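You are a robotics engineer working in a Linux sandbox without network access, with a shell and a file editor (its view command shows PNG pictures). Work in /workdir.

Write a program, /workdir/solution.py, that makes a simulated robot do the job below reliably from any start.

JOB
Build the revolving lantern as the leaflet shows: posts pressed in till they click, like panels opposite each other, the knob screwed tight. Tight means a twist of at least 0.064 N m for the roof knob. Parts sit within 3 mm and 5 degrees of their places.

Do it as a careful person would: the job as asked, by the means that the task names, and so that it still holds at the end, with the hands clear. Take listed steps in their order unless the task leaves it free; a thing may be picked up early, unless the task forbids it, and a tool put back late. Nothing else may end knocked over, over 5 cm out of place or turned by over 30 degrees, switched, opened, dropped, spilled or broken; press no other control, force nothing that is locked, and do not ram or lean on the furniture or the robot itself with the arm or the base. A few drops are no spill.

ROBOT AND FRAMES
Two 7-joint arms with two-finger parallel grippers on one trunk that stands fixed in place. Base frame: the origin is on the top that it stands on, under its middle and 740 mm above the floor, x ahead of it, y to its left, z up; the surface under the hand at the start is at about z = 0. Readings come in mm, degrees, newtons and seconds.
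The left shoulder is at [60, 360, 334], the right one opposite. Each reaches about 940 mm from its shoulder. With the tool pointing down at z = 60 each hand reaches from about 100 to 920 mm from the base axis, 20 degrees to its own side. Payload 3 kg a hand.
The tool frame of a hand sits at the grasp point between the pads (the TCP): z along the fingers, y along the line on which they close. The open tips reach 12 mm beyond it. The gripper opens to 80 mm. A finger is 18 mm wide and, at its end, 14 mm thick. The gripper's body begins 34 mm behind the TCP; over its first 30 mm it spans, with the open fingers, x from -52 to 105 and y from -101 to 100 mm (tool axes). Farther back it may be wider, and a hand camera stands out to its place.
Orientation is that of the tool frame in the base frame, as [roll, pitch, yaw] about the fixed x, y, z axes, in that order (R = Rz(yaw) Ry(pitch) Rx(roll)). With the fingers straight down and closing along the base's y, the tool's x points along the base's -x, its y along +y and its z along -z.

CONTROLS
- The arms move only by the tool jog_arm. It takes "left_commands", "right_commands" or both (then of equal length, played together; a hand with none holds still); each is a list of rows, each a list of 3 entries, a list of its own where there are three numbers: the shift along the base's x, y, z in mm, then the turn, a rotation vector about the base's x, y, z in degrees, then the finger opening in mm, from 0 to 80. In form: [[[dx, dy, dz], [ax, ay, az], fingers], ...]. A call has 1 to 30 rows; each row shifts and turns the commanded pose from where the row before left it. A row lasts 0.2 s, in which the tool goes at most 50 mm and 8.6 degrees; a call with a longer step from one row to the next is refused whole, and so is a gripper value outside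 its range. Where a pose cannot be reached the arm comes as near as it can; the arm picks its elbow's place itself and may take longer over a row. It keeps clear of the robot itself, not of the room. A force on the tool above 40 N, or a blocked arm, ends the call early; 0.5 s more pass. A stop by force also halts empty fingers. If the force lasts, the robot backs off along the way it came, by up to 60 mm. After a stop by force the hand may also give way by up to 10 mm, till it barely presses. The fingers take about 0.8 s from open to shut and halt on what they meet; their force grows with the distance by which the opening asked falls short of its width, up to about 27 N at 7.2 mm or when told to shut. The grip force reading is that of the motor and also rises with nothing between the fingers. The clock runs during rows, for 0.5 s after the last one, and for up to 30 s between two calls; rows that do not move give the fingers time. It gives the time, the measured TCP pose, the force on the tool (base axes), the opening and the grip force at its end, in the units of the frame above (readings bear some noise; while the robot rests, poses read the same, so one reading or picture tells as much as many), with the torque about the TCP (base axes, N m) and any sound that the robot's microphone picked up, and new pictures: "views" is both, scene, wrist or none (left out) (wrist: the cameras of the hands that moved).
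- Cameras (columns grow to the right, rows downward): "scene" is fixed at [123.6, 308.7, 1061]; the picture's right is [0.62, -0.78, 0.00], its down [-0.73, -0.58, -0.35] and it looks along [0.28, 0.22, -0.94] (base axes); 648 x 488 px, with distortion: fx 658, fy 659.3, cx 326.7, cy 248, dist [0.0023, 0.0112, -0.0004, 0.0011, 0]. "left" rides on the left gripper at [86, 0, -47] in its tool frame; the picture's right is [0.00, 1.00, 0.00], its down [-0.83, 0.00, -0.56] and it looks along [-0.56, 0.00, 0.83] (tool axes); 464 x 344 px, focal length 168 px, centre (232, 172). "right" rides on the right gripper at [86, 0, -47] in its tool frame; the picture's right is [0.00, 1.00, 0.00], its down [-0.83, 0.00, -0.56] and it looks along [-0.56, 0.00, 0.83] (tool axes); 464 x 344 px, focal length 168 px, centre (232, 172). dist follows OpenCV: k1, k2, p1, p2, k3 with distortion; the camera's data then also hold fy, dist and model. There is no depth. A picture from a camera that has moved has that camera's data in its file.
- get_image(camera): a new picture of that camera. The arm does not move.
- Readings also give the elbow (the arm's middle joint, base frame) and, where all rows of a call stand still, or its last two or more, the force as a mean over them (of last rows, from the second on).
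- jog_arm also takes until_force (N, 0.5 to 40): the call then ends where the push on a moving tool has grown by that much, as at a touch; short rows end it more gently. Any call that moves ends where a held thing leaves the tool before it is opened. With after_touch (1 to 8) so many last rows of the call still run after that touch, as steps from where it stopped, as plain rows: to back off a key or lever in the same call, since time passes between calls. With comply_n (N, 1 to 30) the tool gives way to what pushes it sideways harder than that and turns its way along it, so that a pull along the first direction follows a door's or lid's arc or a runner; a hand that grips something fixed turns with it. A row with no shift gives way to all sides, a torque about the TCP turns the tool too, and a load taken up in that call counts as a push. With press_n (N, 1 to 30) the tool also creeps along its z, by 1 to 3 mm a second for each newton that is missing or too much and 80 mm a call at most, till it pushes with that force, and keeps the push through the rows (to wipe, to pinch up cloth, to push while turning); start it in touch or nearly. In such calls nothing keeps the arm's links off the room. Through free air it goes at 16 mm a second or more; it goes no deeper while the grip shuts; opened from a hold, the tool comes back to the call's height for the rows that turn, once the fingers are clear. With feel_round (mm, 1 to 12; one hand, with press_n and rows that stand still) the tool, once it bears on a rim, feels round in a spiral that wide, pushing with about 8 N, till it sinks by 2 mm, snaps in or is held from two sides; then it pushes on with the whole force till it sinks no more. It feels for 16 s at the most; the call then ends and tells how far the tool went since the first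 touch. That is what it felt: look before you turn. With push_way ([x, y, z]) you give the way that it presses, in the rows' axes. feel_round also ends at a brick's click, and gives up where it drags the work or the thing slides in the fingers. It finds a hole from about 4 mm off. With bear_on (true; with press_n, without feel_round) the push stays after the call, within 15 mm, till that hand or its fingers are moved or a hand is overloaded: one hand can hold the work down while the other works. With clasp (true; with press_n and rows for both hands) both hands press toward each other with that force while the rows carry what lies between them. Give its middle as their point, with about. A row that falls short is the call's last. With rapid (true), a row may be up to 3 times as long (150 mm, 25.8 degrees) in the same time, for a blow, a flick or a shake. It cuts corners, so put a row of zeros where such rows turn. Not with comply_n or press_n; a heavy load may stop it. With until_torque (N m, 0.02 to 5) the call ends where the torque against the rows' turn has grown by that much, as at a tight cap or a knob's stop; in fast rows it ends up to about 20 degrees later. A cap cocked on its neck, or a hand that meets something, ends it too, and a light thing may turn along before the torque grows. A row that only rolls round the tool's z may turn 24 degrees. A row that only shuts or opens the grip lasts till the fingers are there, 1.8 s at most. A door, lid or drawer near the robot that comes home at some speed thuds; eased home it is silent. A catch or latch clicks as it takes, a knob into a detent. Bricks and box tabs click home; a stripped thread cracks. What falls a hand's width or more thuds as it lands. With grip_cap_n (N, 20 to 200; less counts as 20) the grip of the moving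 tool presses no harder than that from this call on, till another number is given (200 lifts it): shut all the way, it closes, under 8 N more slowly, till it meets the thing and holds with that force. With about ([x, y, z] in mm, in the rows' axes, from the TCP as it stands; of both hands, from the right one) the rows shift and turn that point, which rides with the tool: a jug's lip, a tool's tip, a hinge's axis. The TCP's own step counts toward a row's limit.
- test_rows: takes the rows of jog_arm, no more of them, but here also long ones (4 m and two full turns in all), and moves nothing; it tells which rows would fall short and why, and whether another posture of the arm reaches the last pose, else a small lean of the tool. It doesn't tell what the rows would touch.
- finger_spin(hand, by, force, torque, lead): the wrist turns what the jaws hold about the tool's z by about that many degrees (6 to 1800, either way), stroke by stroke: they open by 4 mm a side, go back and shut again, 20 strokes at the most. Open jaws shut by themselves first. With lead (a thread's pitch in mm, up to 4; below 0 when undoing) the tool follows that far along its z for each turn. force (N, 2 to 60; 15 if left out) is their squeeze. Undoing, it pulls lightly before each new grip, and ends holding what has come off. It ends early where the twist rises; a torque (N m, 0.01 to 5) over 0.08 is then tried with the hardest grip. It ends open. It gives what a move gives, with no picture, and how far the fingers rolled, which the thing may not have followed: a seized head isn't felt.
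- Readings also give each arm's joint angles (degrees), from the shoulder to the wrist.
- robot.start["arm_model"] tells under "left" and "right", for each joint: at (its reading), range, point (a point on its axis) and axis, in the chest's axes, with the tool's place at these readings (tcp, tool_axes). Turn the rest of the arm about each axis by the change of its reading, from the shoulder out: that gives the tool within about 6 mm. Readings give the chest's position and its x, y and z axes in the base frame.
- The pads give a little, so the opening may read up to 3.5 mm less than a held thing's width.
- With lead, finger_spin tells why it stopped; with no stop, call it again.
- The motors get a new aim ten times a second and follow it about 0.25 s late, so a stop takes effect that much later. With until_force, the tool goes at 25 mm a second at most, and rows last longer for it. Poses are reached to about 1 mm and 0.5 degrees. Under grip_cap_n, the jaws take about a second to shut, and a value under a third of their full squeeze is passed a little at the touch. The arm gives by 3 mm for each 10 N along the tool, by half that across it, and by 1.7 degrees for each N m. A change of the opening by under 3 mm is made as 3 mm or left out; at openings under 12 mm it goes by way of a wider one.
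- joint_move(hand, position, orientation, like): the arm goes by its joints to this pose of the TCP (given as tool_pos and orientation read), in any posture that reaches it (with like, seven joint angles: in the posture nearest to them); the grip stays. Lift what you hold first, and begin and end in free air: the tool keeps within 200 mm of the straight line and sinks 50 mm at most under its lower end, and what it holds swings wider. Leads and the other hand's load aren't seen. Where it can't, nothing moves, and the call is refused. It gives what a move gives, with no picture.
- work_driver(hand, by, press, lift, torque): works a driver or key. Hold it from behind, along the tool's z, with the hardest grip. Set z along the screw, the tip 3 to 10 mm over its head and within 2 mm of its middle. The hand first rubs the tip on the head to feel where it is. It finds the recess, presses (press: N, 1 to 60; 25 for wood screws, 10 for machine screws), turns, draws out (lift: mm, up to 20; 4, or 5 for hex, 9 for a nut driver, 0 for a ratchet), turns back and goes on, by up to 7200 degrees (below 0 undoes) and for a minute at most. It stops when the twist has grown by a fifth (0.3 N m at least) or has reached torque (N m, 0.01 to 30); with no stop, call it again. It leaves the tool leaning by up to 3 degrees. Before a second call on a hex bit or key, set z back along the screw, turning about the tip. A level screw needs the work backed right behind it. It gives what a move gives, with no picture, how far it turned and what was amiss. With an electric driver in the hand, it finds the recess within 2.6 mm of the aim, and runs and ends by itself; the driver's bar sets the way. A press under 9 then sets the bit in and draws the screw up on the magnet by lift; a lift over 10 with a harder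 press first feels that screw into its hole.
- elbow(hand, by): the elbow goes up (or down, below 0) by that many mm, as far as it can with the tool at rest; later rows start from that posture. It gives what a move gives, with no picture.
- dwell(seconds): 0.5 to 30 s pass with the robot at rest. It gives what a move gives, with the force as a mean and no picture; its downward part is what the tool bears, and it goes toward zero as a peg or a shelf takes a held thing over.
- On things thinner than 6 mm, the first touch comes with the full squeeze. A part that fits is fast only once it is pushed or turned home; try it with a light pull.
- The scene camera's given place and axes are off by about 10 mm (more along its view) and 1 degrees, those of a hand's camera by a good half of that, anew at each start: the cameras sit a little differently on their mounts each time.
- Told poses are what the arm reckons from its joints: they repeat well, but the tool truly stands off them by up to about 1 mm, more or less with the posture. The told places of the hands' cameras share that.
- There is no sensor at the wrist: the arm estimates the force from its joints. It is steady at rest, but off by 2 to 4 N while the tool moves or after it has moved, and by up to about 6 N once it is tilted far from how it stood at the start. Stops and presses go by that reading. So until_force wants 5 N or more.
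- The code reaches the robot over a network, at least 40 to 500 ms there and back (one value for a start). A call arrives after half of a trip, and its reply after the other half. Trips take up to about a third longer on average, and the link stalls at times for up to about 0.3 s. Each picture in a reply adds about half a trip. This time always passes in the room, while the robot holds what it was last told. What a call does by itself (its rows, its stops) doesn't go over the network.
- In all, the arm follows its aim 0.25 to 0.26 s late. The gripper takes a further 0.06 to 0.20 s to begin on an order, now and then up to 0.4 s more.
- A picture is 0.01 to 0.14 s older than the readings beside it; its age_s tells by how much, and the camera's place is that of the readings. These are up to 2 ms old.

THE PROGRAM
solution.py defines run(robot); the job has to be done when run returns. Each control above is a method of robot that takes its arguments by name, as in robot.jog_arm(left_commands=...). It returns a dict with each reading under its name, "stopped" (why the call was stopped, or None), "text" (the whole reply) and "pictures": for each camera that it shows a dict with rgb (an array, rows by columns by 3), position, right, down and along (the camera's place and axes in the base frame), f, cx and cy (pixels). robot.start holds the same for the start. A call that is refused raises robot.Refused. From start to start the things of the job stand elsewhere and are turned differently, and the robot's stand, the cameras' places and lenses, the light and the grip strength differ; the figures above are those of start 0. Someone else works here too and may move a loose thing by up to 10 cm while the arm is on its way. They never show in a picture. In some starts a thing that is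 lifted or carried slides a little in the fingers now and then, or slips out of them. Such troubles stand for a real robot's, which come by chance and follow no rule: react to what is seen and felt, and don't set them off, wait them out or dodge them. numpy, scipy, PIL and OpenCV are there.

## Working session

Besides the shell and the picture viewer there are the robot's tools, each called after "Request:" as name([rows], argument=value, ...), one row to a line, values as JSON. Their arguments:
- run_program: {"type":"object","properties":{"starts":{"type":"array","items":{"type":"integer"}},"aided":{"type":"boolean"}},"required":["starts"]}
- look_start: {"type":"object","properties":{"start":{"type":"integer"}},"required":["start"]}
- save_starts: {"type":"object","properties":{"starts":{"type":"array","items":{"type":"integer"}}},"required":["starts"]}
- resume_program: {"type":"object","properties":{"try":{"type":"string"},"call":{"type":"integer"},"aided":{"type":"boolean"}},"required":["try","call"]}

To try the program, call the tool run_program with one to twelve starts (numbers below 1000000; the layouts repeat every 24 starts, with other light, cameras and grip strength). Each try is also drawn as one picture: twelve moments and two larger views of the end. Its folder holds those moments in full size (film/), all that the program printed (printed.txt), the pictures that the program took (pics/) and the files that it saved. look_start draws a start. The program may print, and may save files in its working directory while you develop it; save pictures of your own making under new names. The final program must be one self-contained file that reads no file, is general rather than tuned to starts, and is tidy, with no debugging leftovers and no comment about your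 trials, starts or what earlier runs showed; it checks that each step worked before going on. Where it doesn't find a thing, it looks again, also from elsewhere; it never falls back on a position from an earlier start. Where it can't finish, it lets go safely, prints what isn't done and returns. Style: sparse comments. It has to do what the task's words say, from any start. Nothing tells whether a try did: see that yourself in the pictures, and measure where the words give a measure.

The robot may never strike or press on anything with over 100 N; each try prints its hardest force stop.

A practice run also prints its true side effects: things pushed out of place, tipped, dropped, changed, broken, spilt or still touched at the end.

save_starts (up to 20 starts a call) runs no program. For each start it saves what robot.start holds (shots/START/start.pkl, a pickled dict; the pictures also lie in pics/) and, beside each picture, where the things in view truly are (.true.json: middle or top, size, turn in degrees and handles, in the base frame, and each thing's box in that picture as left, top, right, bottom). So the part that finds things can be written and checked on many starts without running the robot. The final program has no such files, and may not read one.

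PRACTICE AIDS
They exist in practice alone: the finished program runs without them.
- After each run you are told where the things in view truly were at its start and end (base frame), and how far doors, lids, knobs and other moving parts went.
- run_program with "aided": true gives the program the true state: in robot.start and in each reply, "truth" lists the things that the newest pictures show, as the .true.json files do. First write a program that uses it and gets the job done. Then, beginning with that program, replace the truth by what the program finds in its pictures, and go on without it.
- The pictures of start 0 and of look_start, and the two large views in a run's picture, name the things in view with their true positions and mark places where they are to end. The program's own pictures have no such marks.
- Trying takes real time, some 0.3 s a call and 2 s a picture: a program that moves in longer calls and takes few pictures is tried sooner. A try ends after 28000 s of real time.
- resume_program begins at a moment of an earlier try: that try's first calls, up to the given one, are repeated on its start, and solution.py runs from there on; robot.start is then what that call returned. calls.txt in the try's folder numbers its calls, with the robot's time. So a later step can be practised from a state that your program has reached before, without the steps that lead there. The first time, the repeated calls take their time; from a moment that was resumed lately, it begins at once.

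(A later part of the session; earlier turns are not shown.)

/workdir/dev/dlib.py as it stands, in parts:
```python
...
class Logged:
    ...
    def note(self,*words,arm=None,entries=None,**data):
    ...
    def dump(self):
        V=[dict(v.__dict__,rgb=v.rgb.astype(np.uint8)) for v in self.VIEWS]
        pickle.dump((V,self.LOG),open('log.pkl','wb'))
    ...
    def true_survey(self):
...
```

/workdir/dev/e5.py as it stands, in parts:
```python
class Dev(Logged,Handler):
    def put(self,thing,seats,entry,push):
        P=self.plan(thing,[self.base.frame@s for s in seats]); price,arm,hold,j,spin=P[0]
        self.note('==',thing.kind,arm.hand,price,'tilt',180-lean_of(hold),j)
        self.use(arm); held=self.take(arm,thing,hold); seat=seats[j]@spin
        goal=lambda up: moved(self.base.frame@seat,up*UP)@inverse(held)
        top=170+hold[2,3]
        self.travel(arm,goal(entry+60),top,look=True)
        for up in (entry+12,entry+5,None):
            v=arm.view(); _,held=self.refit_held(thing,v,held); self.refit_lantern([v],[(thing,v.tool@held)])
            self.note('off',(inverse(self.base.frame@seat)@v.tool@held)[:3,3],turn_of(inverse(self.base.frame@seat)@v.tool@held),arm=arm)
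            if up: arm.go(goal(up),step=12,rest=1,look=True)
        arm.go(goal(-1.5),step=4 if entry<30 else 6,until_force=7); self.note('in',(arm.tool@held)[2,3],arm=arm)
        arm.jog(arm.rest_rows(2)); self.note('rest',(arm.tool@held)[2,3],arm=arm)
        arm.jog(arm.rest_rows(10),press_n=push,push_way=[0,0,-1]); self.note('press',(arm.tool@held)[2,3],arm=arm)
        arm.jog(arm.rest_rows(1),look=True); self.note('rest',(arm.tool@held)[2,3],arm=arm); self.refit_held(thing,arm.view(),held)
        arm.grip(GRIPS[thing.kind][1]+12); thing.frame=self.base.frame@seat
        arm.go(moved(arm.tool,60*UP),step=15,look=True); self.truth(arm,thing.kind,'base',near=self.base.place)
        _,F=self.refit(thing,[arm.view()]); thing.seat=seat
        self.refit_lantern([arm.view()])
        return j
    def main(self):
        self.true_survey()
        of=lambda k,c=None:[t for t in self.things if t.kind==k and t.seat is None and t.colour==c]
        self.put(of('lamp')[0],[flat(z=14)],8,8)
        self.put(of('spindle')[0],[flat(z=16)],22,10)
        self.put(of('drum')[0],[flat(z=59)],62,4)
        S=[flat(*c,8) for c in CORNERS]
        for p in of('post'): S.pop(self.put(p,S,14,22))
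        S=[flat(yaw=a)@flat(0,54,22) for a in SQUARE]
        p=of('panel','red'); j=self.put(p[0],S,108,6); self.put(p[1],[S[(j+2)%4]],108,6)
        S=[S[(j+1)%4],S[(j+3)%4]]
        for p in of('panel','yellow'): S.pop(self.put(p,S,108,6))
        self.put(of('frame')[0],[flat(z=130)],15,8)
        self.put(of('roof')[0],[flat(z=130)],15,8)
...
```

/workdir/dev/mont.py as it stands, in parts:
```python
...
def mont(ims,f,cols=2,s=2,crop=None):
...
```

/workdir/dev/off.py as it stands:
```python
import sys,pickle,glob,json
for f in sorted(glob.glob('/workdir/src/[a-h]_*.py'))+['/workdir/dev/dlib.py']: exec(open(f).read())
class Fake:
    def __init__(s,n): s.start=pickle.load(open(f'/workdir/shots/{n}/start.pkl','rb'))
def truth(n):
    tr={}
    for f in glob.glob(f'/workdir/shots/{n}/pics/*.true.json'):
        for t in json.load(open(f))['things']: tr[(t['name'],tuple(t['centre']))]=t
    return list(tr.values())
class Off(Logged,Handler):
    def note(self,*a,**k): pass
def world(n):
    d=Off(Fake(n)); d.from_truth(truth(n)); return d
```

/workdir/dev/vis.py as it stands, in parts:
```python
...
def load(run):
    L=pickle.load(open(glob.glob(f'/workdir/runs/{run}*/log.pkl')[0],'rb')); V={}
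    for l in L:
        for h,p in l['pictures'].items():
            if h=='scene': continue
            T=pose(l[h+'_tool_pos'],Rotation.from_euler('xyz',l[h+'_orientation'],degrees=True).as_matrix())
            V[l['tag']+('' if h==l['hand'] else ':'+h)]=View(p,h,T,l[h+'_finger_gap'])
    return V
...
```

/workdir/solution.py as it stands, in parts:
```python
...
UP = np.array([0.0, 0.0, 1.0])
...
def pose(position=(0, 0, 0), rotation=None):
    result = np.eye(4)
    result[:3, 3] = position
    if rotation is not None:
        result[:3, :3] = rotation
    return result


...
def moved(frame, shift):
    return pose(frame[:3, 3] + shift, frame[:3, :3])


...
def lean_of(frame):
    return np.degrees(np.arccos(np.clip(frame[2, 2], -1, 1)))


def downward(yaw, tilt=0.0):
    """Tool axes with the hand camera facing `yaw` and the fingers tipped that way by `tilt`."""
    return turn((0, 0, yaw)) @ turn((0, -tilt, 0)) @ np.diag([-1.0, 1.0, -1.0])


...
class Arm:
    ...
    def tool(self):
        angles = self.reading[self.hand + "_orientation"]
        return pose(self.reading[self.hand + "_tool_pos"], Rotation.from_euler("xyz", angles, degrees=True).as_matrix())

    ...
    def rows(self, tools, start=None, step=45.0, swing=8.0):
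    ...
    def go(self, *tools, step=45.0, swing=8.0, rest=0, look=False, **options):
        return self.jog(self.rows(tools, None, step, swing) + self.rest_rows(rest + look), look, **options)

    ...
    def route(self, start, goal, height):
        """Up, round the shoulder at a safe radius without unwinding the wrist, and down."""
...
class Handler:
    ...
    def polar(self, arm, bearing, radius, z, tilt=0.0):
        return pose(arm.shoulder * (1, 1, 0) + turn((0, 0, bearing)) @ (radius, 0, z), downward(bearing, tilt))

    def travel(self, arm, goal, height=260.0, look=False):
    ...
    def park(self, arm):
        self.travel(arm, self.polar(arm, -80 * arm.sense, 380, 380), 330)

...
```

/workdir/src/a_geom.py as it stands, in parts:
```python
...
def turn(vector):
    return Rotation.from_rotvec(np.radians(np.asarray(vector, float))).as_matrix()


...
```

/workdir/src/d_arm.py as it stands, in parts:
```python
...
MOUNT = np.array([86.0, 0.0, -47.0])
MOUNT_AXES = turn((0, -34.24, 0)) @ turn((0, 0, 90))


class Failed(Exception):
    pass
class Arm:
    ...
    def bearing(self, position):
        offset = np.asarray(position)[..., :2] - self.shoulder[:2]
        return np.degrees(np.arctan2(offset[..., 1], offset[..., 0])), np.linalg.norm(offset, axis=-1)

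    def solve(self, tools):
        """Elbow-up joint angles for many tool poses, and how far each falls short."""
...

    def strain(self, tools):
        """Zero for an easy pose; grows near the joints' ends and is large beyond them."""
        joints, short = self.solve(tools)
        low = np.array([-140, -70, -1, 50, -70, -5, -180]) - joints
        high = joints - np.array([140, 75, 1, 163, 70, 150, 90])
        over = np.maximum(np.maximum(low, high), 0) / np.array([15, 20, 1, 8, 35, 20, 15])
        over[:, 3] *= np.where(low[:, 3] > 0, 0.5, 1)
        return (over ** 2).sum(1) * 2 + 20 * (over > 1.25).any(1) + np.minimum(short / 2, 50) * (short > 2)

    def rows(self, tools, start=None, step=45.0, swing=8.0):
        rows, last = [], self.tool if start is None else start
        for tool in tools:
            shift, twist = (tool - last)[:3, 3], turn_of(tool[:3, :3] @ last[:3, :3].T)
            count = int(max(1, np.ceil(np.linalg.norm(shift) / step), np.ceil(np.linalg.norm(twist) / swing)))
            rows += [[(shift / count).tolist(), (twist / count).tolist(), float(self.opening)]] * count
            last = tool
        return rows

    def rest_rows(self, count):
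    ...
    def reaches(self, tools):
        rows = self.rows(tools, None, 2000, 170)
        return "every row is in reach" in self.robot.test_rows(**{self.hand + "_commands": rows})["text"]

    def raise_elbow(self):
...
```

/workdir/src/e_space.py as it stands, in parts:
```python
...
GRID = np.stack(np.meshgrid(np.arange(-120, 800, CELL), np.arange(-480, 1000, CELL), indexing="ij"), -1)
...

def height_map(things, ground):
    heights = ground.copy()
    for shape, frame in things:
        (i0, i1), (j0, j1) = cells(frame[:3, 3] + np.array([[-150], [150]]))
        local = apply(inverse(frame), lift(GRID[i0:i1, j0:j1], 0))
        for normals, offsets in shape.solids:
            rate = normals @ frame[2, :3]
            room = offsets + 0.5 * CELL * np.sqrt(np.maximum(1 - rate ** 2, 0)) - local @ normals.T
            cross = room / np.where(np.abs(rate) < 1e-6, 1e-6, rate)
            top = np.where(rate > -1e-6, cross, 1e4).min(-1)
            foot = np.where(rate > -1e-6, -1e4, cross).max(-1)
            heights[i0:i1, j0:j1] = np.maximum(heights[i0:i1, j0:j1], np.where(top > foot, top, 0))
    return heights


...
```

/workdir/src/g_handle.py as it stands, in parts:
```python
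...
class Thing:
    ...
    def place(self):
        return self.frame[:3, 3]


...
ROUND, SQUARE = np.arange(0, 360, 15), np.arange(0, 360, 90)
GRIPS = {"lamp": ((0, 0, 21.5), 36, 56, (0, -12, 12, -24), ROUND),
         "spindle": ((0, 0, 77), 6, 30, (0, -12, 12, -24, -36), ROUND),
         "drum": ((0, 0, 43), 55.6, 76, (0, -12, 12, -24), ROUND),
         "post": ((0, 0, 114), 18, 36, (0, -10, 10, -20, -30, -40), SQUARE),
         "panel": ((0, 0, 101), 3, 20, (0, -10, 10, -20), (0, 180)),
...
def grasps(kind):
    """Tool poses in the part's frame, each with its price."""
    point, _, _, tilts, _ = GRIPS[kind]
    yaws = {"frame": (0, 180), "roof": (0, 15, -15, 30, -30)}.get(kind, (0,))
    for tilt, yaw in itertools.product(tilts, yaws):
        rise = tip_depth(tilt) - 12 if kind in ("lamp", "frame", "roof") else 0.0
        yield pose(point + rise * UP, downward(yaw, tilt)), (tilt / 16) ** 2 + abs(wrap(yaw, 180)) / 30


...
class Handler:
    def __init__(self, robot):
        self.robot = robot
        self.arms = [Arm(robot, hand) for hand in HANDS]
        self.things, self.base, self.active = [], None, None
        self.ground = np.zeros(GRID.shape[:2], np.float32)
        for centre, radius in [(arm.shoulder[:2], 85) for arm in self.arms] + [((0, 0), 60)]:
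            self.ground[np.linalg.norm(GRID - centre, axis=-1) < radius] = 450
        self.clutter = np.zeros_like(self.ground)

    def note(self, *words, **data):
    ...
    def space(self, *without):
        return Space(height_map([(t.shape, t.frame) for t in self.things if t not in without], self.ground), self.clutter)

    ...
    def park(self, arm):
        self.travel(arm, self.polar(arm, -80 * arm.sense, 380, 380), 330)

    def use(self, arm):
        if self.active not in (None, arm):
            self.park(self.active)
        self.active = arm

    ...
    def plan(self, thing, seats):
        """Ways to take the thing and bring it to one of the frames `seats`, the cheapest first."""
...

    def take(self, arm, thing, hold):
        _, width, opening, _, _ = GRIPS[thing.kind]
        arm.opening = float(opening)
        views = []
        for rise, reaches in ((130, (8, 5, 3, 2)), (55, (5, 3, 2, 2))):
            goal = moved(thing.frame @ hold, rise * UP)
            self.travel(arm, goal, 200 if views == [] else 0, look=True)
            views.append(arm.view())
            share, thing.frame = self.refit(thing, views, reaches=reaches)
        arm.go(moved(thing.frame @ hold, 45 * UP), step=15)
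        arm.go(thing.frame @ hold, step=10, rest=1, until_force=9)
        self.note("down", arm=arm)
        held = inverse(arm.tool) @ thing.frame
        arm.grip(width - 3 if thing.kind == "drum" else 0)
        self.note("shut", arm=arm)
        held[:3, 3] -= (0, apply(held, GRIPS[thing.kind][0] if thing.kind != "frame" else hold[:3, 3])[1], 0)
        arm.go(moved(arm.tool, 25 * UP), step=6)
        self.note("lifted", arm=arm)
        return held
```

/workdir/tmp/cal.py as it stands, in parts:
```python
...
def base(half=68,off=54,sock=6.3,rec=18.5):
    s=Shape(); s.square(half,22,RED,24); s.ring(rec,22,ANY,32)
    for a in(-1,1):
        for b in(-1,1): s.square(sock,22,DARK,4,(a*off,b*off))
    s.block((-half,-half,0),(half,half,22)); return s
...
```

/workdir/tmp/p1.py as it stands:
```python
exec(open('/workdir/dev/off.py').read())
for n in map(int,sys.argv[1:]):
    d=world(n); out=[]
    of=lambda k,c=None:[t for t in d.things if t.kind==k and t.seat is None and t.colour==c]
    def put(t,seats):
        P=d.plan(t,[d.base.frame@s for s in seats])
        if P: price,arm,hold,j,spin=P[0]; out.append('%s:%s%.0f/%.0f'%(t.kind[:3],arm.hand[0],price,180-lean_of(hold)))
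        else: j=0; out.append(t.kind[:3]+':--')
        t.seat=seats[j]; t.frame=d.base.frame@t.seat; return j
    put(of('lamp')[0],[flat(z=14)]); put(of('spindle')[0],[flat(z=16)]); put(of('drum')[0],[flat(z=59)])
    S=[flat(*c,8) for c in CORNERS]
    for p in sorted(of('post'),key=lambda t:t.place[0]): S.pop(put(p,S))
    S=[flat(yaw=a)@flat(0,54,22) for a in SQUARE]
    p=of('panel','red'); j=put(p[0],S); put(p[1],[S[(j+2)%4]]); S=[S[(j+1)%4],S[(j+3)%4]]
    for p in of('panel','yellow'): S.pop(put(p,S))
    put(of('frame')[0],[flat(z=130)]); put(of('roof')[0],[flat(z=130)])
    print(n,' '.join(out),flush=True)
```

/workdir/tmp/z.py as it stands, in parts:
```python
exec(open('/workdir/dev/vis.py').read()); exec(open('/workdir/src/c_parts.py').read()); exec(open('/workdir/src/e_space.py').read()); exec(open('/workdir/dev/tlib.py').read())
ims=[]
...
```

```bash
cd /workdir; python3 - <<'E'
import pickle,glob,re
o=pickle.load(open(glob.glob('runs/008*/reach.pkl')[0],'rb'))
def why(t):
    m=re.search(r'\(row (\d+): (.*?); short by',t)
    if not m: return None,''
    w=m.group(2); w='body' if "robot's body" in w else 'other' if 'other arm' in w else 'self' if 'itself' in w else 'j'+''.join(re.findall(r'\d',w.split('at its')[0])) if 'joint' in w else w[:14]
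    return int(m.group(1)),w
last=None
for e in o:
    r,w=why(e[5])
    key=e[:3]
    if key!=last: print('\n',*key,end=': '); last=key
    if e[0]=='L': print('%d→%s %s'%(e[3],e[4][r-2] if r and r>1 else ('none' if r else 'all'),w),end=' | ')
    else: print('%d→%s'%(e[3],'OK' if r is None else '%d/%d %s'%(r,e[4],w)),end=' | ')
E
```

```text
 L 18 0: 0→210 j46 | 
 L 18 -20: 0→180 body | 25→170 body | 50→180 j4 | -25→170 body | -50→170 j4 | -80→200 body | 
 L 18 -30: 0→160 body | 25→160 body | 50→140 j4 | -25→160 body | -50→150 body | -80→190 body | 
 L 18 -40: 0→140 body | 25→140 body | 50→130 body | -25→140 body | -50→140 body | -80→190 body | 
 L 18 -50: 0→120 body | 25→120 body | 50→120 body | -25→130 body | -50→130 body | -80→190 body | 
 L 85 0: 0→250 j4 | 
 L 85 -20: 0→180 j24 | 25→190 j4 | 50→200 j4 | -25→190 j4 | -50→210 j4 | -80→250 body | 
 L 85 -30: 0→140 j24 | 25→150 j4 | 50→170 j4 | -25→150 j24 | -50→170 j4 | -80→230 j4 | 
 L 85 -40: 0→110 body | 25→120 body | 50→140 body | -25→130 body | -50→140 body | -80→210 j4 | 
 L 85 -50: 0→110 j4 | 25→120 body | 50→140 body | -25→130 body | -50→140 body | -80→190 body | 
 L 125 0: 0→260 j4 | 
 L 125 -20: 0→180 j24 | 25→190 j4 | 50→210 j4 | -25→190 j24 | -50→210 j24 | -80→240 j24 | 
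 L 125 -30: 0→140 j24 | 25→140 j24 | 50→160 j24 | -25→150 j24 | -50→180 body | -80→240 body | 
 L 125 -40: 0→110 body | 25→120 body | 50→140 body | -25→140 body | -50→150 body | -80→220 j4 | 
 L 125 -50: 0→110 j4 | 25→120 j4 | 50→140 j4 | -25→130 body | -50→140 j4 | -80→190 j4 | 
 L 230 0: 0→240 body | 
 L 230 -20: 0→180 body | 25→160 j4 | 50→190 body | -25→160 j24 | -50→180 j24 | -80→210 body | 
 L 230 -30: 0→150 body | 25→150 body | 50→170 body | -25→130 j4 | -50→170 body | -80→200 body | 
 L 230 -40: 0→120 body | 25→120 body | 50→140 body | -25→120 body | -50→150 body | -80→180 body | 
 L 230 -50: 0→100 body | 25→100 j4 | 50→120 j4 | -25→100 body | -50→120 body | -80→160 body | 
 R (162, 435) 0: 0→1/4 other | 60→1/4 other | 120→3/6 other | 180→4/7 other | 
 R (162, 435) 20: 0→1/4 other | 30→1/4 other | 60→1/4 other | 
 R (162, 435) -20: 150→3/7 other | 180→3/7 other | -150→4/8 other | -120→2/5 other | 
 R (162, 435) -40: 150→3/7 other | 180→3/7 other | -150→3/8 other | -120→2/5 other | 
 R (199, 473) 0: 0→1/3 other | 60→1/4 other | 120→3/6 other | 180→4/7 other | 
 R (199, 473) 20: 0→1/3 other | 30→1/4 other | 60→1/4 other | 
 R (199, 473) -20: 150→3/7 other | 180→4/7 other | -150→4/8 other | -120→2/5 other | 
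 R (199, 473) -40: 150→3/7 other | 180→3/7 other | -150→4/8 other | -120→3/5 other | 
 R (260, 417) 0: 0→1/3 other | 60→2/4 other | 120→4/6 other | 180→5/7 other | 
 R (260, 417) 20: 0→1/3 other | 30→2/4 other | 60→3/4 other | 
 R (260, 417) -20: 150→4/7 other | 180→5/7 other | -150→5/8 other | -120→4/5 other | 
 R (260, 417) -40: 150→4/7 other | 180→4/7 other | -150→4/8 other | -120→OK | 
 R (136, 509) 0: 0→1/4 other | 60→1/4 other | 120→2/6 other | 180→4/7 other | 
 R (136, 509) 20: 0→1/4 other | 30→1/4 other | 60→1/4 other | 
 R (136, 509) -20: 150→3/7 other | 180→3/7 other | -150→4/8 other | -120→2/5 other | 
 R (136, 509) -40: 150→3/7 other | 180→3/7 other | -150→3/8 other | -120→2/5 other | 
 R (149, 275) 0: 0→1/4 other | 60→2/4 other | 120→3/6 other | 180→4/7 other | 
 R (149, 275) 20: 0→1/4 other | 30→2/4 other | 60→2/4 other | 
 R (149, 275) -20: 150→3/7 other | 180→3/7 other | -150→4/8 other | -120→2/5 other | 
 R (149, 275) -40: 150→3/7 other | 180→3/7 other | -150→3/8 other | -120→2/5 other | 
 R (31, 231) 0: 0→1/4 other | 60→1/4 other | 120→2/6 other | 180→3/7 other | 
 R (31, 231) 20: 0→1/4 other | 30→2/4 other | 60→1/4 other | 
 R (31, 231) -20: 150→3/7 other | 180→3/7 other | -150→3/8 other | -120→1/5 other | 
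 R (31, 231) -40: 150→2/7 other | 180→2/7 other | -150→3/8 other | -120→1/5 other | 
 R (211, 320) 0: 0→1/3 other | 60→2/4 other | 120→4/6 other | 180→4/7 other | 
 R (211, 320) 20: 0→1/3 other | 30→2/4 other | 60→2/4 other | 
 R (211, 320) -20: 150→4/7 other | 180→4/7 other | -150→4/8 other | -120→2/5 other | 
 R (211, 320) -40: 150→3/7 other | 180→3/7 other | -150→4/8 other | -120→3/5 other | 
```

```bash
cd /workdir; cat > dev/e7.py <<'E'
import re
class Dev(Logged,Handler):
    def main(self):
        L,R=self.arms
        for a in self.arms:
            a.opening=40.0; a.go(moved(a.tool,UP*max(1,360-a.tool[2,3])))
        self.park(R); out=[]
        self.travel(L,self.polar(L,80,400,380,0),330)
        self.travel(R,pose((330,0,300),downward(90)),300)
        for pk in ((80,400,380,0),(80,580,400,20),(50,580,400,0),(120,480,400,30),(155,400,400,10)):
            self.travel(L,self.polar(L,*pk),380,look=True); self.note('park',pk,L.joints)
            for x in (170,240,300,360):
                for yaw,tilt in ((70,0),(180,0),(0,0),(90,20),(270,-30),(270,-55),(300,-55)):
                    ys=list(range(60,521,20))
                    T=R.route(R.tool,pose((x,40,105),downward(yaw,tilt)),0)[-6:]
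                    t=self.robot.test_rows(right_commands=R.rows(T+[pose((x,y,105),downward(yaw,tilt)) for y in ys],None,2000,170))['text']
                    out.append((pk,x,yaw,tilt,[None]*len(T)+ys,t))
        pickle.dump(out,open('reach.pkl','wb'))
def run(robot):
    d=Dev(robot)
    try: d.main()
    except Exception: traceback.print_exc()
E
cat src/[a-g]_*.py dev/dlib.py dev/e7.py > solution.py
```

```text
(no output)
```

Request:
run_program(starts=[3], aided=true)

```text
start 3: the program ran to its end; ended at 50 s after 162 calls; force stops 0; side effects: none; picture: runs/009_start3/film.png
truly, at the start (base frame, mm): lantern base middle [241.0, -12.0, 11.0], turned -99.0 degrees; red lantern panel middle [375.0, 475.0, 59.0], turned -82.0 degrees; yellow lantern panel middle [454.0, 486.0, 59.0], turned -82.0 degrees; red lantern panel middle [415.0, 480.0, 59.0], turned -82.0 degrees; yellow lantern panel middle [494.0, 492.0, 59.0], turned -82.0 degrees; round lamp middle [162.0, 435.0, 12.0], turned -45.0 degrees; brass spindle middle [238.0, 353.0, 56.0], turned -89.0 degrees; picture drum middle [413.0, 24.0, 29.0], turned 158.0 degrees; top frame middle [210.0, 216.0, 6.0], turned 0.0 degrees; lantern roof middle [386.0, 194.0, 36.0], turned 174.0 degrees; grooved post middle [418.0, 357.0, 75.0], turned -89.0 degrees; grooved post middle [373.0, 356.0, 75.0], turned -89.0 degrees; grooved post middle [328.0, 355.0, 75.0], turned -89.0 degrees; grooved post middle [283.0, 354.0, 75.0], turned -89.0 degrees; roof knob middle [319.0, 421.0, 13.0], turned -117.0 degrees; lantern leaflet middle [629.0, 195.0, 133.0], turned -94.0 degrees
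truly, at the end (base frame, mm): lantern base middle [241.0, -12.0, 11.0], turned -99.0 degrees; red lantern panel middle [375.0, 475.0, 59.0], turned -82.0 degrees; yellow lantern panel middle [454.0, 486.0, 59.0], turned -82.0 degrees; red lantern panel middle [415.0, 480.0, 59.0], turned -82.0 degrees; yellow lantern panel middle [494.0, 492.0, 59.0], turned -82.0 degrees; round lamp middle [162.0, 435.0, 12.0], turned -45.0 degrees; brass spindle middle [238.0, 353.0, 56.0], turned -89.0 degrees; picture drum middle [413.0, 24.0, 29.0], turned 158.0 degrees; top frame middle [210.0, 216.0, 6.0], turned 0.0 degrees; lantern roof middle [386.0, 194.0, 36.0], turned 174.0 degrees; grooved post middle [418.0, 357.0, 75.0], turned -89.0 degrees; grooved post middle [373.0, 356.0, 75.0], turned -89.0 degrees; grooved post middle [328.0, 355.0, 75.0], turned -89.0 degrees; grooved post middle [283.0, 354.0, 75.0], turned -89.0 degrees; roof knob middle [319.0, 421.0, 13.0], turned -117.0 degrees; bronze bush middle [305.0, -150.0, 11.0], turned -90.0 degrees
```

```bash
cd /workdir; cat runs/009*/notes.txt; python3 - <<'E'
import pickle,glob,re
o=pickle.load(open(glob.glob('runs/009*/reach.pkl')[0],'rb'))
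def why(t):
    m=re.search(r'\(row (\d+): (.*?); short by',t)
    if not m: return None,''
    w=m.group(2); w='body' if "robot's body" in w else 'o' if 'other arm' in w else 'self' if 'itself' in w else 'j'+''.join(re.findall(r'\d',w.split('at its')[0])) if 'joint' in w else w[:6]
    return int(m.group(1)),w
last=None
for e in o:
    r,w=why(e[5])
    if e[:2]!=last: print('\n',*e[:2],end=': '); last=e[:2]
    print('%d/%d→%s %s'%(e[2],e[3],e[4][r-2] if r and r>1 else ('none' if r else 'all'),w),end=' | ')
import cv2,sys
sys.path.insert(0,'dev'); from mont import mont
f=sorted(glob.glob('runs/009*/pics/*left.png')); mont([(x[-12:],cv2.imread(x)) for x in f[-4:]],'tmp/a.png',4,1)
E
```

```text
park (80, 400, 380, 0) [-58.7 -29.7 -18.6 139.5  -9.7  69.1   8.6]
park (80, 580, 400, 20) [-55.1  -7.6 -24.  122.7  -4.5  44.1   3.2]
park (50, 580, 400, 0) [-39.3   3.5 -11.1 104.2   0.9  72.3  -0.6]
park (120, 480, 400, 30) [-98.6 -29.7 -21.1 146.7 -19.8  32.3  14. ]
park (155, 400, 400, 10) [-140.   -35.5  -12.8  144.3   -9.5   60.8    8.1]

 (80, 400, 380, 0) 170: 70/0→200 o | 180/0→200 o | 0/0→200 o | 90/20→240 body | 270/-30→260 body | 270/-55→260 body | 300/-55→280 body | 
 (80, 400, 380, 0) 240: 70/0→260 body | 180/0→280 o | 0/0→280 o | 90/20→280 o | 270/-30→300 body | 270/-55→320 body | 300/-55→440 o | 
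 (80, 400, 380, 0) 300: 70/0→300 o | 180/0→320 o | 0/0→300 o | 90/20→360 o | 270/-30→480 the ar | 270/-55→all  | 300/-55→500 the ar | 
 (80, 400, 380, 0) 360: 70/0→380 the ar | 180/0→380 the ar | 0/0→380 the ar | 90/20→440 the ar | 270/-30→460 the ar | 270/-55→500 j27 | 300/-55→460 the ar | 
 (80, 580, 400, 20) 170: 70/0→200 o | 180/0→200 o | 0/0→200 o | 90/20→240 body | 270/-30→260 body | 270/-55→260 body | 300/-55→280 body | 
 (80, 580, 400, 20) 240: 70/0→260 body | 180/0→300 o | 0/0→280 o | 90/20→280 body | 270/-30→300 body | 270/-55→320 body | 300/-55→440 o | 
 (80, 580, 400, 20) 300: 70/0→320 o | 180/0→320 o | 0/0→300 o | 90/20→380 o | 270/-30→480 the ar | 270/-55→all  | 300/-55→500 the ar | 
 (80, 580, 400, 20) 360: 70/0→380 the ar | 180/0→380 the ar | 0/0→380 the ar | 90/20→440 the ar | 270/-30→460 the ar | 270/-55→500 j27 | 300/-55→460 the ar | 
 (50, 580, 400, 0) 170: 70/0→200 o | 180/0→200 o | 0/0→200 o | 90/20→240 body | 270/-30→260 body | 270/-55→260 body | 300/-55→280 body | 
 (50, 580, 400, 0) 240: 70/0→260 body | 180/0→280 o | 0/0→280 o | 90/20→280 o | 270/-30→300 body | 270/-55→320 body | 300/-55→480 o | 
 (50, 580, 400, 0) 300: 70/0→320 o | 180/0→320 o | 0/0→320 o | 90/20→380 o | 270/-30→480 the ar | 270/-55→all  | 300/-55→500 the ar | 
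 (50, 580, 400, 0) 360: 70/0→380 the ar | 180/0→380 the ar | 0/0→380 the ar | 90/20→440 the ar | 270/-30→460 the ar | 270/-55→500 j27 | 300/-55→460 the ar | 
 (120, 480, 400, 30) 170: 70/0→200 body | 180/0→200 body | 0/0→200 body | 90/20→240 body | 270/-30→260 body | 270/-55→260 body | 300/-55→280 body | 
 (120, 480, 400, 30) 240: 70/0→260 body | 180/0→300 o | 0/0→300 o | 90/20→280 body | 270/-30→300 body | 270/-55→320 body | 300/-55→420 o | 
 (120, 480, 400, 30) 300: 70/0→340 o | 180/0→360 o | 0/0→340 o | 90/20→400 o | 270/-30→480 the ar | 270/-55→all  | 300/-55→500 the ar | 
 (120, 480, 400, 30) 360: 70/0→380 the ar | 180/0→380 the ar | 0/0→380 the ar | 90/20→440 the ar | 270/-30→460 the ar | 270/-55→500 j27 | 300/-55→460 the ar | 
 (155, 400, 400, 10) 170: 70/0→200 body | 180/0→200 body | 0/0→200 body | 90/20→240 body | 270/-30→260 body | 270/-55→260 body | 300/-55→280 body | 
 (155, 400, 400, 10) 240: 70/0→260 body | 180/0→360 o | 0/0→360 o | 90/20→280 body | 270/-30→300 body | 270/-55→320 body | 300/-55→all  | 
 (155, 400, 400, 10) 300: 70/0→400 o | 180/0→400 o | 0/0→400 o | 90/20→460 the ar | 270/-30→480 the ar | 270/-55→all  | 300/-55→500 the ar | 
 (155, 400, 400, 10) 360: 70/0→380 the ar | 180/0→380 the ar | 0/0→380 the ar | 90/20→440 the ar | 270/-30→460 the ar | 270/-55→500 j27 | 300/-55→460 the ar | 
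```

View /workdir/tmp/a.png

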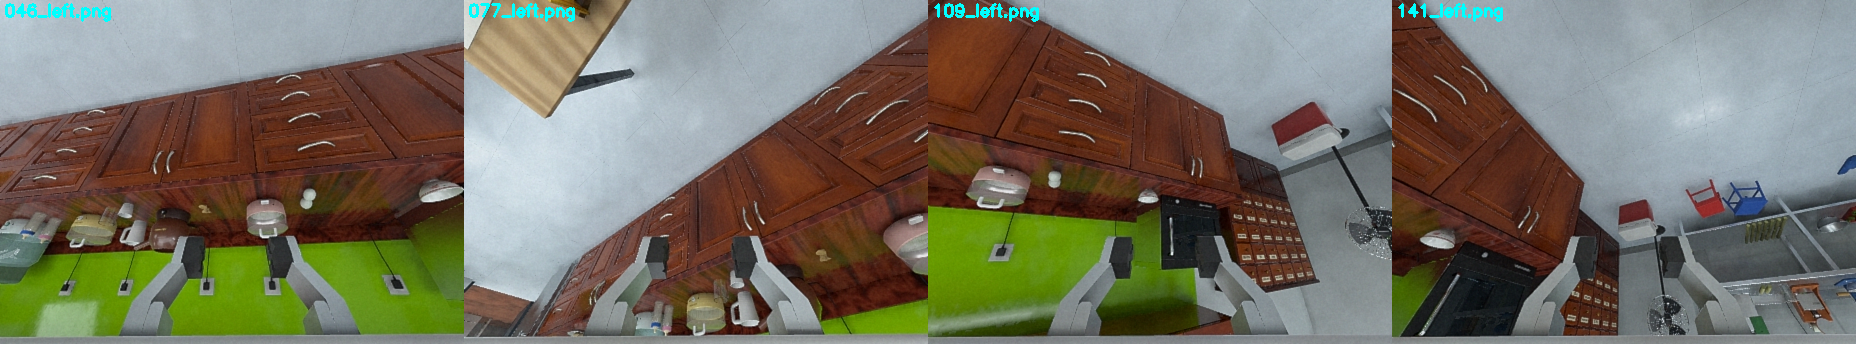

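```bash
cd /workdir; python3 - <<'E'
import re
s=open('src/d_arm.py').read()
a=s.index('    def strain(self, tools):'); b=s.index('    def rows(self')
s=s[:a]+'''    def strain(self, tools):
        """Zero for an easy pose; grows near the arm's limits and the robot's body, and is 20 or more beyond them."""
        tools = np.asarray(tools)
        joints, short = self.solve(tools)
        low = np.array([-140, -180, -1, 50, -80, -10, -180]) - joints
        high = joints - np.array([140, 75, 1, 360, 80, 150, 90])
        over = np.maximum(np.maximum(low, high), 0) / np.array([15, 20, 1, 16, 50, 18, 15])
        wrist = tools[:, :3, 3] - 210 * tools[:, :3, 2]
        corners = HAND_CORNERS @ tools[:, :3, :3].transpose(0, 2, 1) + tools[:, None, :3, 3]
        near = [(350 - np.linalg.norm(wrist - self.shoulder, axis=1)) / 72,
                (np.where(corners[..., 2] < 160, 106, 85) - self.bearing(corners)[1]).max(1) / 18]
        for column in (np.zeros(2), self.shoulder[:2] * (1, -1)):
            near.append((215 - np.linalg.norm(wrist[:, :2] - column, axis=1)) / 30)
            near.append((132 - np.linalg.norm(corners[..., :2] - column, axis=2).min(1)) / 22)
        over = np.column_stack([over, np.maximum(np.transpose(near), 0)])
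        return (over ** 2).sum(1) * 2.5 + 20 * (over > 1.25).any(1) + np.minimum(short / 2, 50) * (short > 2)

'''+s[b:]
s=s.replace('''MOUNT_AXES = turn((0, -34.24, 0)) @ turn((0, 0, 90))
''','''MOUNT_AXES = turn((0, -34.24, 0)) @ turn((0, 0, 90))
HAND_CORNERS = np.array([(x, y, z) for z in (-42, -85) for x, y in
                         ((110, 0), (-54, 0), (22, 102), (22, -102), (-22, 102), (-22, -102))])
''')
s=s.replace('''        rows = self.rows(tools, None, 2000, 170)
        return "every row is in reach" in self.robot.test_rows(**{self.hand + "_commands": rows})["text"]
''','''        try:
            reply = self.robot.test_rows(**{self.hand + "_commands": self.rows(tools, None, 2000, 170)})
        except self.robot.Refused:
            return False
        return "every row is in reach" in reply["text"]
''')
open('src/d_arm.py','w').write(s)
s=open('src/g_handle.py').read()
s=s.replace('''"lamp": ((0, 0, 21.5), 36, 56, (0, -12, 12, -24), ROUND)''','''"lamp": ((0, 0, 21), 36, 56, (0, -12, 12, -24, -34, -43, -50), ROUND)''')
s=s.replace('''"spindle": ((0, 0, 77), 6, 30, (0, -12, 12, -24, -36), ROUND)''','''"spindle": ((0, 0, 101), 4, 24, (0, -12, 12, -24, -40, -55), ROUND)''')
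s=s.replace('''(0, -10, 10, -20, -30, -40), SQUARE)''','''(0, -10, 10, -20, -35), SQUARE)''')
s=s.replace('(tilt / 16) ** 2 + abs','abs(tilt) / 12 + abs')
s=s.replace('''        self.ground = np.zeros(GRID.shape[:2], np.float32)
        for centre, radius in [(arm.shoulder[:2], 85) for arm in self.arms] + [((0, 0), 60)]:
            self.ground[np.linalg.norm(GRID - centre, axis=-1) < radius] = 450
        self.clutter = np.zeros_like(self.ground)
''','''        self.clutter = np.zeros(GRID.shape[:2], np.float32)
''').replace('if t not in without], self.ground), self.clutter)','if t not in without]), self.clutter)')
s=s.replace('self.travel(arm, self.polar(arm, -80 * arm.sense, 380, 380), 330)','self.travel(arm, self.polar(arm, 155 if arm.hand == "left" else -60, 400, 400, 10), 360)')
open('src/g_handle.py','w').write(s)
s=open('src/e_space.py').read()
s=s.replace('''def height_map(things, ground):
    heights = ground.copy()''','''def height_map(things):
    heights = np.zeros(GRID.shape[:2], np.float32)''')
open('src/e_space.py','w').write(s)
s=open('tmp/p1.py').read()
s=s.replace("    for p in sorted(of('post'),key=lambda t:t.place[0]): S.pop(put(p,S))","""    for i,p in enumerate(sorted(of('post'),key=lambda t:t.place[0])):
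        S.pop(put(p,S))
        if i==0 and d.arms[0].bearing(d.base.place)[1]<300:
            d.base.frame[0,3]=405
            for t in d.things:
                if t.seat is not None: t.frame=d.base.frame@t.seat""")
open('tmp/p1.py','w').write(s)
E
time (OMP_NUM_THREADS=1 python3 tmp/p1.py $(seq 0 11) > tmp/o1 & OMP_NUM_THREADS=1 python3 tmp/p1.py $(seq 12 23) > tmp/o2; wait); cat tmp/o1 tmp/o2
```

```text
0 lam:l2/12 spi:l2/12 dru:r1/0 pos:l0/0 pos:l0/0 pos:l0/0 pos:l3/0 pan:l1/0 pan:l2/0 pan:l1/0 pan:l1/0 fra:l3/20 roo:l0/0
1 lam:l7/43 spi:r1/0 dru:l0/0 pos:r0/0 pos:r0/0 pos:r0/0 pos:l0/0 pan:l1/0 pan:l1/0 pan:l1/0 pan:l0/0 fra:r1/10 roo:l0/0
2 lam:l5/34 spi:r3/0 dru:l0/0 pos:r0/0 pos:r0/0 pos:l1/0 pos:l4/0 pan:l1/0 pan:l1/0 pan:l1/0 pan:l2/10 fra:r0/0 roo:l0/0
3 lam:l98/50 spi:r4/12 dru:l0/0 pos:r0/0 pos:r0/0 pos:r1/0 pos:l2/0 pan:l1/0 pan:l94/10 pan:l1/0 pan:l0/0 fra:r1/10 roo:l0/0
4 lam:r9/12 spi:r2/0 dru:l0/0 pos:r0/0 pos:r1/10 pos:l0/0 pos:l2/0 pan:r2/10 pan:l1/0 pan:l1/0 pan:l89/20 fra:r0/0 roo:l0/0
5 lam:l7/43 spi:r1/0 dru:r0/0 pos:r1/0 pos:l1/0 pos:l2/0 pos:l87/10 pan:l1/0 pan:l98/20 pan:l1/0 pan:l1/0 fra:r0/0 roo:l0/0
6 lam:l6/43 spi:r1/0 dru:l0/0 pos:r0/0 pos:r0/0 pos:r0/0 pos:l0/0 pan:l1/0 pan:l1/0 pan:l1/0 pan:l0/0 fra:r0/0 roo:l0/0
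7 lam:l3/12 spi:r7/0 dru:l1/12 pos:r0/0 pos:r0/0 pos:r5/20 pos:r101/10 pan:l2/0 pan:l5/10 pan:l1/0 pan:l122/20 fra:r0/0 roo:r1/10
8 lam:l13/24 spi:l4/0 dru:r0/0 pos:l1/0 pos:l0/0 pos:l0/0 pos:l3/10 pan:l2/10 pan:l2/10 pan:l1/0 pan:l1/0 fra:r0/0 roo:l0/0
9 lam:l1/0 spi:r1/0 dru:l1/0 pos:r0/0 pos:l0/0 pos:l2/10 pos:l94/10 pan:r2/10 pan:l1/0 pan:l1/0 pan:l92/20 fra:r1/0 roo:l0/0
10 lam:r3/12 spi:l9/55 dru:l0/0 pos:r2/0 pos:r0/0 pos:r2/10 pos:r4/0 pan:l1/0 pan:l1/0 pan:l1/0 pan:l1/0 fra:r0/0 roo:l0/0
11 lam:l4/12 spi:r3/0 dru:l0/0 pos:r0/0 pos:r0/0 pos:l3/0 pos:l9/10 pan:l1/0 pan:l1/0 pan:l1/0 pan:l103/20 fra:r0/0 roo:l0/0
12 lam:l3/24 spi:l4/24 dru:r0/0 pos:l1/0 pos:l0/0 pos:l1/0 pos:l0/0 pan:l1/0 pan:l1/0 pan:l1/0 pan:l1/0 fra:r0/0 roo:l0/0
13 lam:-- spi:r2/12 dru:l0/0 pos:r0/0 pos:l0/0 pos:l1/0 pos:l92/10 pan:l2/0 pan:l4/10 pan:l1/0 pan:l1/10 fra:l0/0 roo:l0/0
14 lam:l3/34 spi:l6/40 dru:r0/0 pos:l4/10 pos:l2/0 pos:l1/0 pos:l1/0 pan:l1/0 pan:l2/0 pan:l1/0 pan:l0/0 fra:r1/0 roo:l0/0
15 lam:l2/12 spi:l6/24 dru:r0/0 pos:l3/10 pos:l1/0 pos:l0/0 pos:l1/0 pan:l1/0 pan:l1/0 pan:l1/0 pan:l1/0 fra:r1/0 roo:l0/0
16 lam:l6/43 spi:r4/0 dru:l0/0 pos:r0/0 pos:r0/0 pos:r2/0 pos:l2/0 pan:l2/0 pan:l1/0 pan:l1/0 pan:l94/20 fra:r0/0 roo:l0/0
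17 lam:r2/0 spi:r2/0 dru:l0/0 pos:r0/0 pos:r1/10 pos:l1/0 pos:l2/0 pan:l1/0 pan:l1/0 pan:l1/0 pan:l93/20 fra:l0/0 roo:l0/0
18 lam:l7/43 spi:r2/0 dru:l0/0 pos:r0/0 pos:l1/0 pos:l1/0 pos:l2/0 pan:l1/0 pan:l1/0 pan:l1/0 pan:l94/20 fra:r0/0 roo:l0/0
19 lam:l3/34 spi:l5/24 dru:r0/0 pos:l1/0 pos:l0/0 pos:l0/0 pos:l1/0 pan:l1/0 pan:l1/0 pan:l1/0 pan:l0/0 fra:r1/0 roo:l0/0
20 lam:r3/12 spi:r9/12 dru:l0/0 pos:r0/0 pos:r0/0 pos:r0/0 pos:l0/0 pan:r2/10 pan:r2/10 pan:l1/0 pan:l0/0 fra:l0/0 roo:l0/0
21 lam:r2/12 spi:r3/12 dru:l0/0 pos:r0/0 pos:l1/0 pos:l1/0 pos:l15/10 pan:l2/0 pan:l2/0 pan:l1/0 pan:l5/10 fra:r1/0 roo:l0/0
22 lam:r5/12 spi:r12/12 dru:l0/0 pos:r2/10 pos:l6/10 pos:l4/10 pos:l4/0 pan:l1/0 pan:l3/10 pan:l1/0 pan:l0/0 fra:l0/0 roo:l0/0
23 lam:r2/12 spi:r2/12 dru:l0/0 pos:r0/0 pos:l0/0 pos:l0/0 pos:l11/10 pan:r1/0 pan:l1/0 pan:l1/0 pan:l3/10 fra:r1/0 roo:l0/0
real	1m43.723s
user	3m24.315s
sys	0m0.354s
```

```bash
cd /workdir; python3 - <<'E'
s=open('src/g_handle.py').read()
s=s.replace('''    def take(self, arm, thing, hold):''','''    def choose(self, thing, seats):
        """The cheapest plan whose whole way the robot says it can reach."""
        for price, arm, hold, index, spin in self.plan(thing, seats)[:60]:
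            if price > 55:
                break
            self.use(arm)
            top = 170 + hold[2, 3]
            grasp, goal = thing.frame @ hold, seats[index] @ spin @ hold
            if arm.reaches(arm.route(arm.tool, grasp, 200) + arm.route(grasp, goal, top)):
                self.note("==", thing.kind, arm.hand, price, "tilt", 180 - lean_of(hold), index)
                return arm, hold, index, spin
            self.note("  no", arm.hand, price, 180 - lean_of(hold))
        raise Failed("no way to bring the %s to its place" % thing.kind)

    def take(self, arm, thing, hold):''')
open('src/g_handle.py','w').write(s)
s=open('dev/e5.py').read()
s=s.replace('''        P=self.plan(thing,[self.base.frame@s for s in seats]); price,arm,hold,j,spin=P[0]
        self.note('==',thing.kind,arm.hand,price,'tilt',180-lean_of(hold),j)
        self.use(arm); held''','''        arm,hold,j,spin=self.choose(thing,[self.base.frame@s for s in seats])
        held''')
s=s.replace('''        self.true_survey()
''','''        self.true_survey(); out=[]
        for arm in self.arms[::-1]:
            self.use(arm); arm.opening=30.0; self.travel(arm,pose((300,0,300),downward(-arm.sense*-50)),300)
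            for z in (125,240,330):
                for az in (0,-35,35):
                    for yaw in (0,-45,-90,-180) if arm.hand=='left' else (0,45,90,180):
                        rs=list(range(260,59,-10)); P=lambda r: pose(turn((0,0,az))@(r,0,z),downward(yaw))
                        T=arm.route(arm.tool,P(280),0)[-6:]
                        out.append((arm.hand,z,az,yaw,[None]*len(T)+rs,self.robot.test_rows(**{arm.hand+'_commands':arm.rows(T+[P(r) for r in rs],None,2000,170)})['text']))
        pickle.dump(out,open('reach.pkl','wb'))
''')
open('dev/e5.py','w').write(s)
s=open('src/d_arm.py').read()
s=s.replace('''        for column in (np.zeros(2), self.shoulder[:2] * (1, -1)):
            near.append((215 - np.linalg.norm(wrist[:, :2] - column, axis=1)) / 30)
            near.append((132 - np.linalg.norm(corners[..., :2] - column, axis=2).min(1)) / 22)''','''        for column, girth in ((np.zeros(2), 60), (self.shoulder[:2] * (1, -1), 105)):
            near.append((girth + 105 - np.linalg.norm(wrist[:, :2] - column, axis=1)) / 26)
            near.append((girth + 25 - np.linalg.norm(corners[..., :2] - column, axis=2).min(1)) / 20)''')
open('src/d_arm.py','w').write(s)
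E
cat src/[a-g]_*.py dev/dlib.py dev/e5.py > solution.py
```

```text
(no output)
```

Request:
run_program(starts=[17], aided=true)

```text
start 17: the program ran to its end; ended at 677 s after 427 calls; force stops 0; side effects: none; picture: runs/010_start17/film.png
truly, at the start (base frame, mm): lantern base middle [226.0, -84.0, 11.0], turned 166.0 degrees; red lantern panel middle [402.0, 401.0, 59.0], turned -92.0 degrees; yellow lantern panel middle [482.0, 398.0, 59.0], turned -92.0 degrees; red lantern panel middle [442.0, 399.0, 59.0], turned -92.0 degrees; yellow lantern panel middle [522.0, 396.0, 59.0], turned -92.0 degrees; round lamp middle [260.0, 371.0, 12.0], turned -59.0 degrees; brass spindle middle [240.0, 260.0, 56.0], turned -90.0 degrees; picture drum middle [409.0, -96.0, 29.0], turned -122.0 degrees; top frame middle [250.0, 121.0, 6.0], turned -123.0 degrees; lantern roof middle [451.0, 79.0, 36.0], turned -89.0 degrees; grooved post middle [420.0, 260.0, 75.0], turned -90.0 degrees; grooved post middle [375.0, 260.0, 75.0], turned -90.0 degrees; grooved post middle [330.0, 260.0, 75.0], turned -90.0 degrees; grooved post middle [285.0, 260.0, 75.0], turned -90.0 degrees; roof knob middle [503.0, 221.0, 13.0], turned -81.0 degrees; lantern leaflet middle [650.0, 117.0, 133.0], turned -89.0 degrees
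truly, at the end (base frame, mm): lantern base middle [226.0, -84.0, 11.0], turned 165.0 degrees; yellow lantern panel middle [278.0, -97.0, 76.0], turned -105.0 degrees; top frame middle [263.0, 108.0, 6.0], turned -120.0 degrees; lantern roof middle [225.0, -85.0, 169.0], turned 166.0 degrees; grooved post middle [264.0, -150.0, 78.0], turned 75.0 degrees; grooved post middle [366.0, -106.0, 9.0], turned 142.0 degrees; roof knob middle [503.0, 221.0, 13.0], turned -81.0 degrees; bronze bush middle [235.0, -250.0, 11.0], turned -90.0 degrees; bronze bush middle [305.0, -250.0, 11.0], turned -90.0 degrees; ringed roller middle [255.0, -345.0, 70.0], turned -90.0 degrees; fluted roller middle [345.0, -345.0, 81.0], turned -90.0 degrees; roller holder middle [330.0, -345.0, 12.0], turned -90.0 degrees; feed guide middle [421.0, -345.0, 46.0], turned -90.0 degrees; bridge plate middle [305.0, -710.0, 6.0], turned 0.0 degrees; mill bed middle [301.0, -535.0, 84.0], turned -90.0 degrees; steel gear middle [245.0, -805.0, 9.0], turned -90.0 degrees
```

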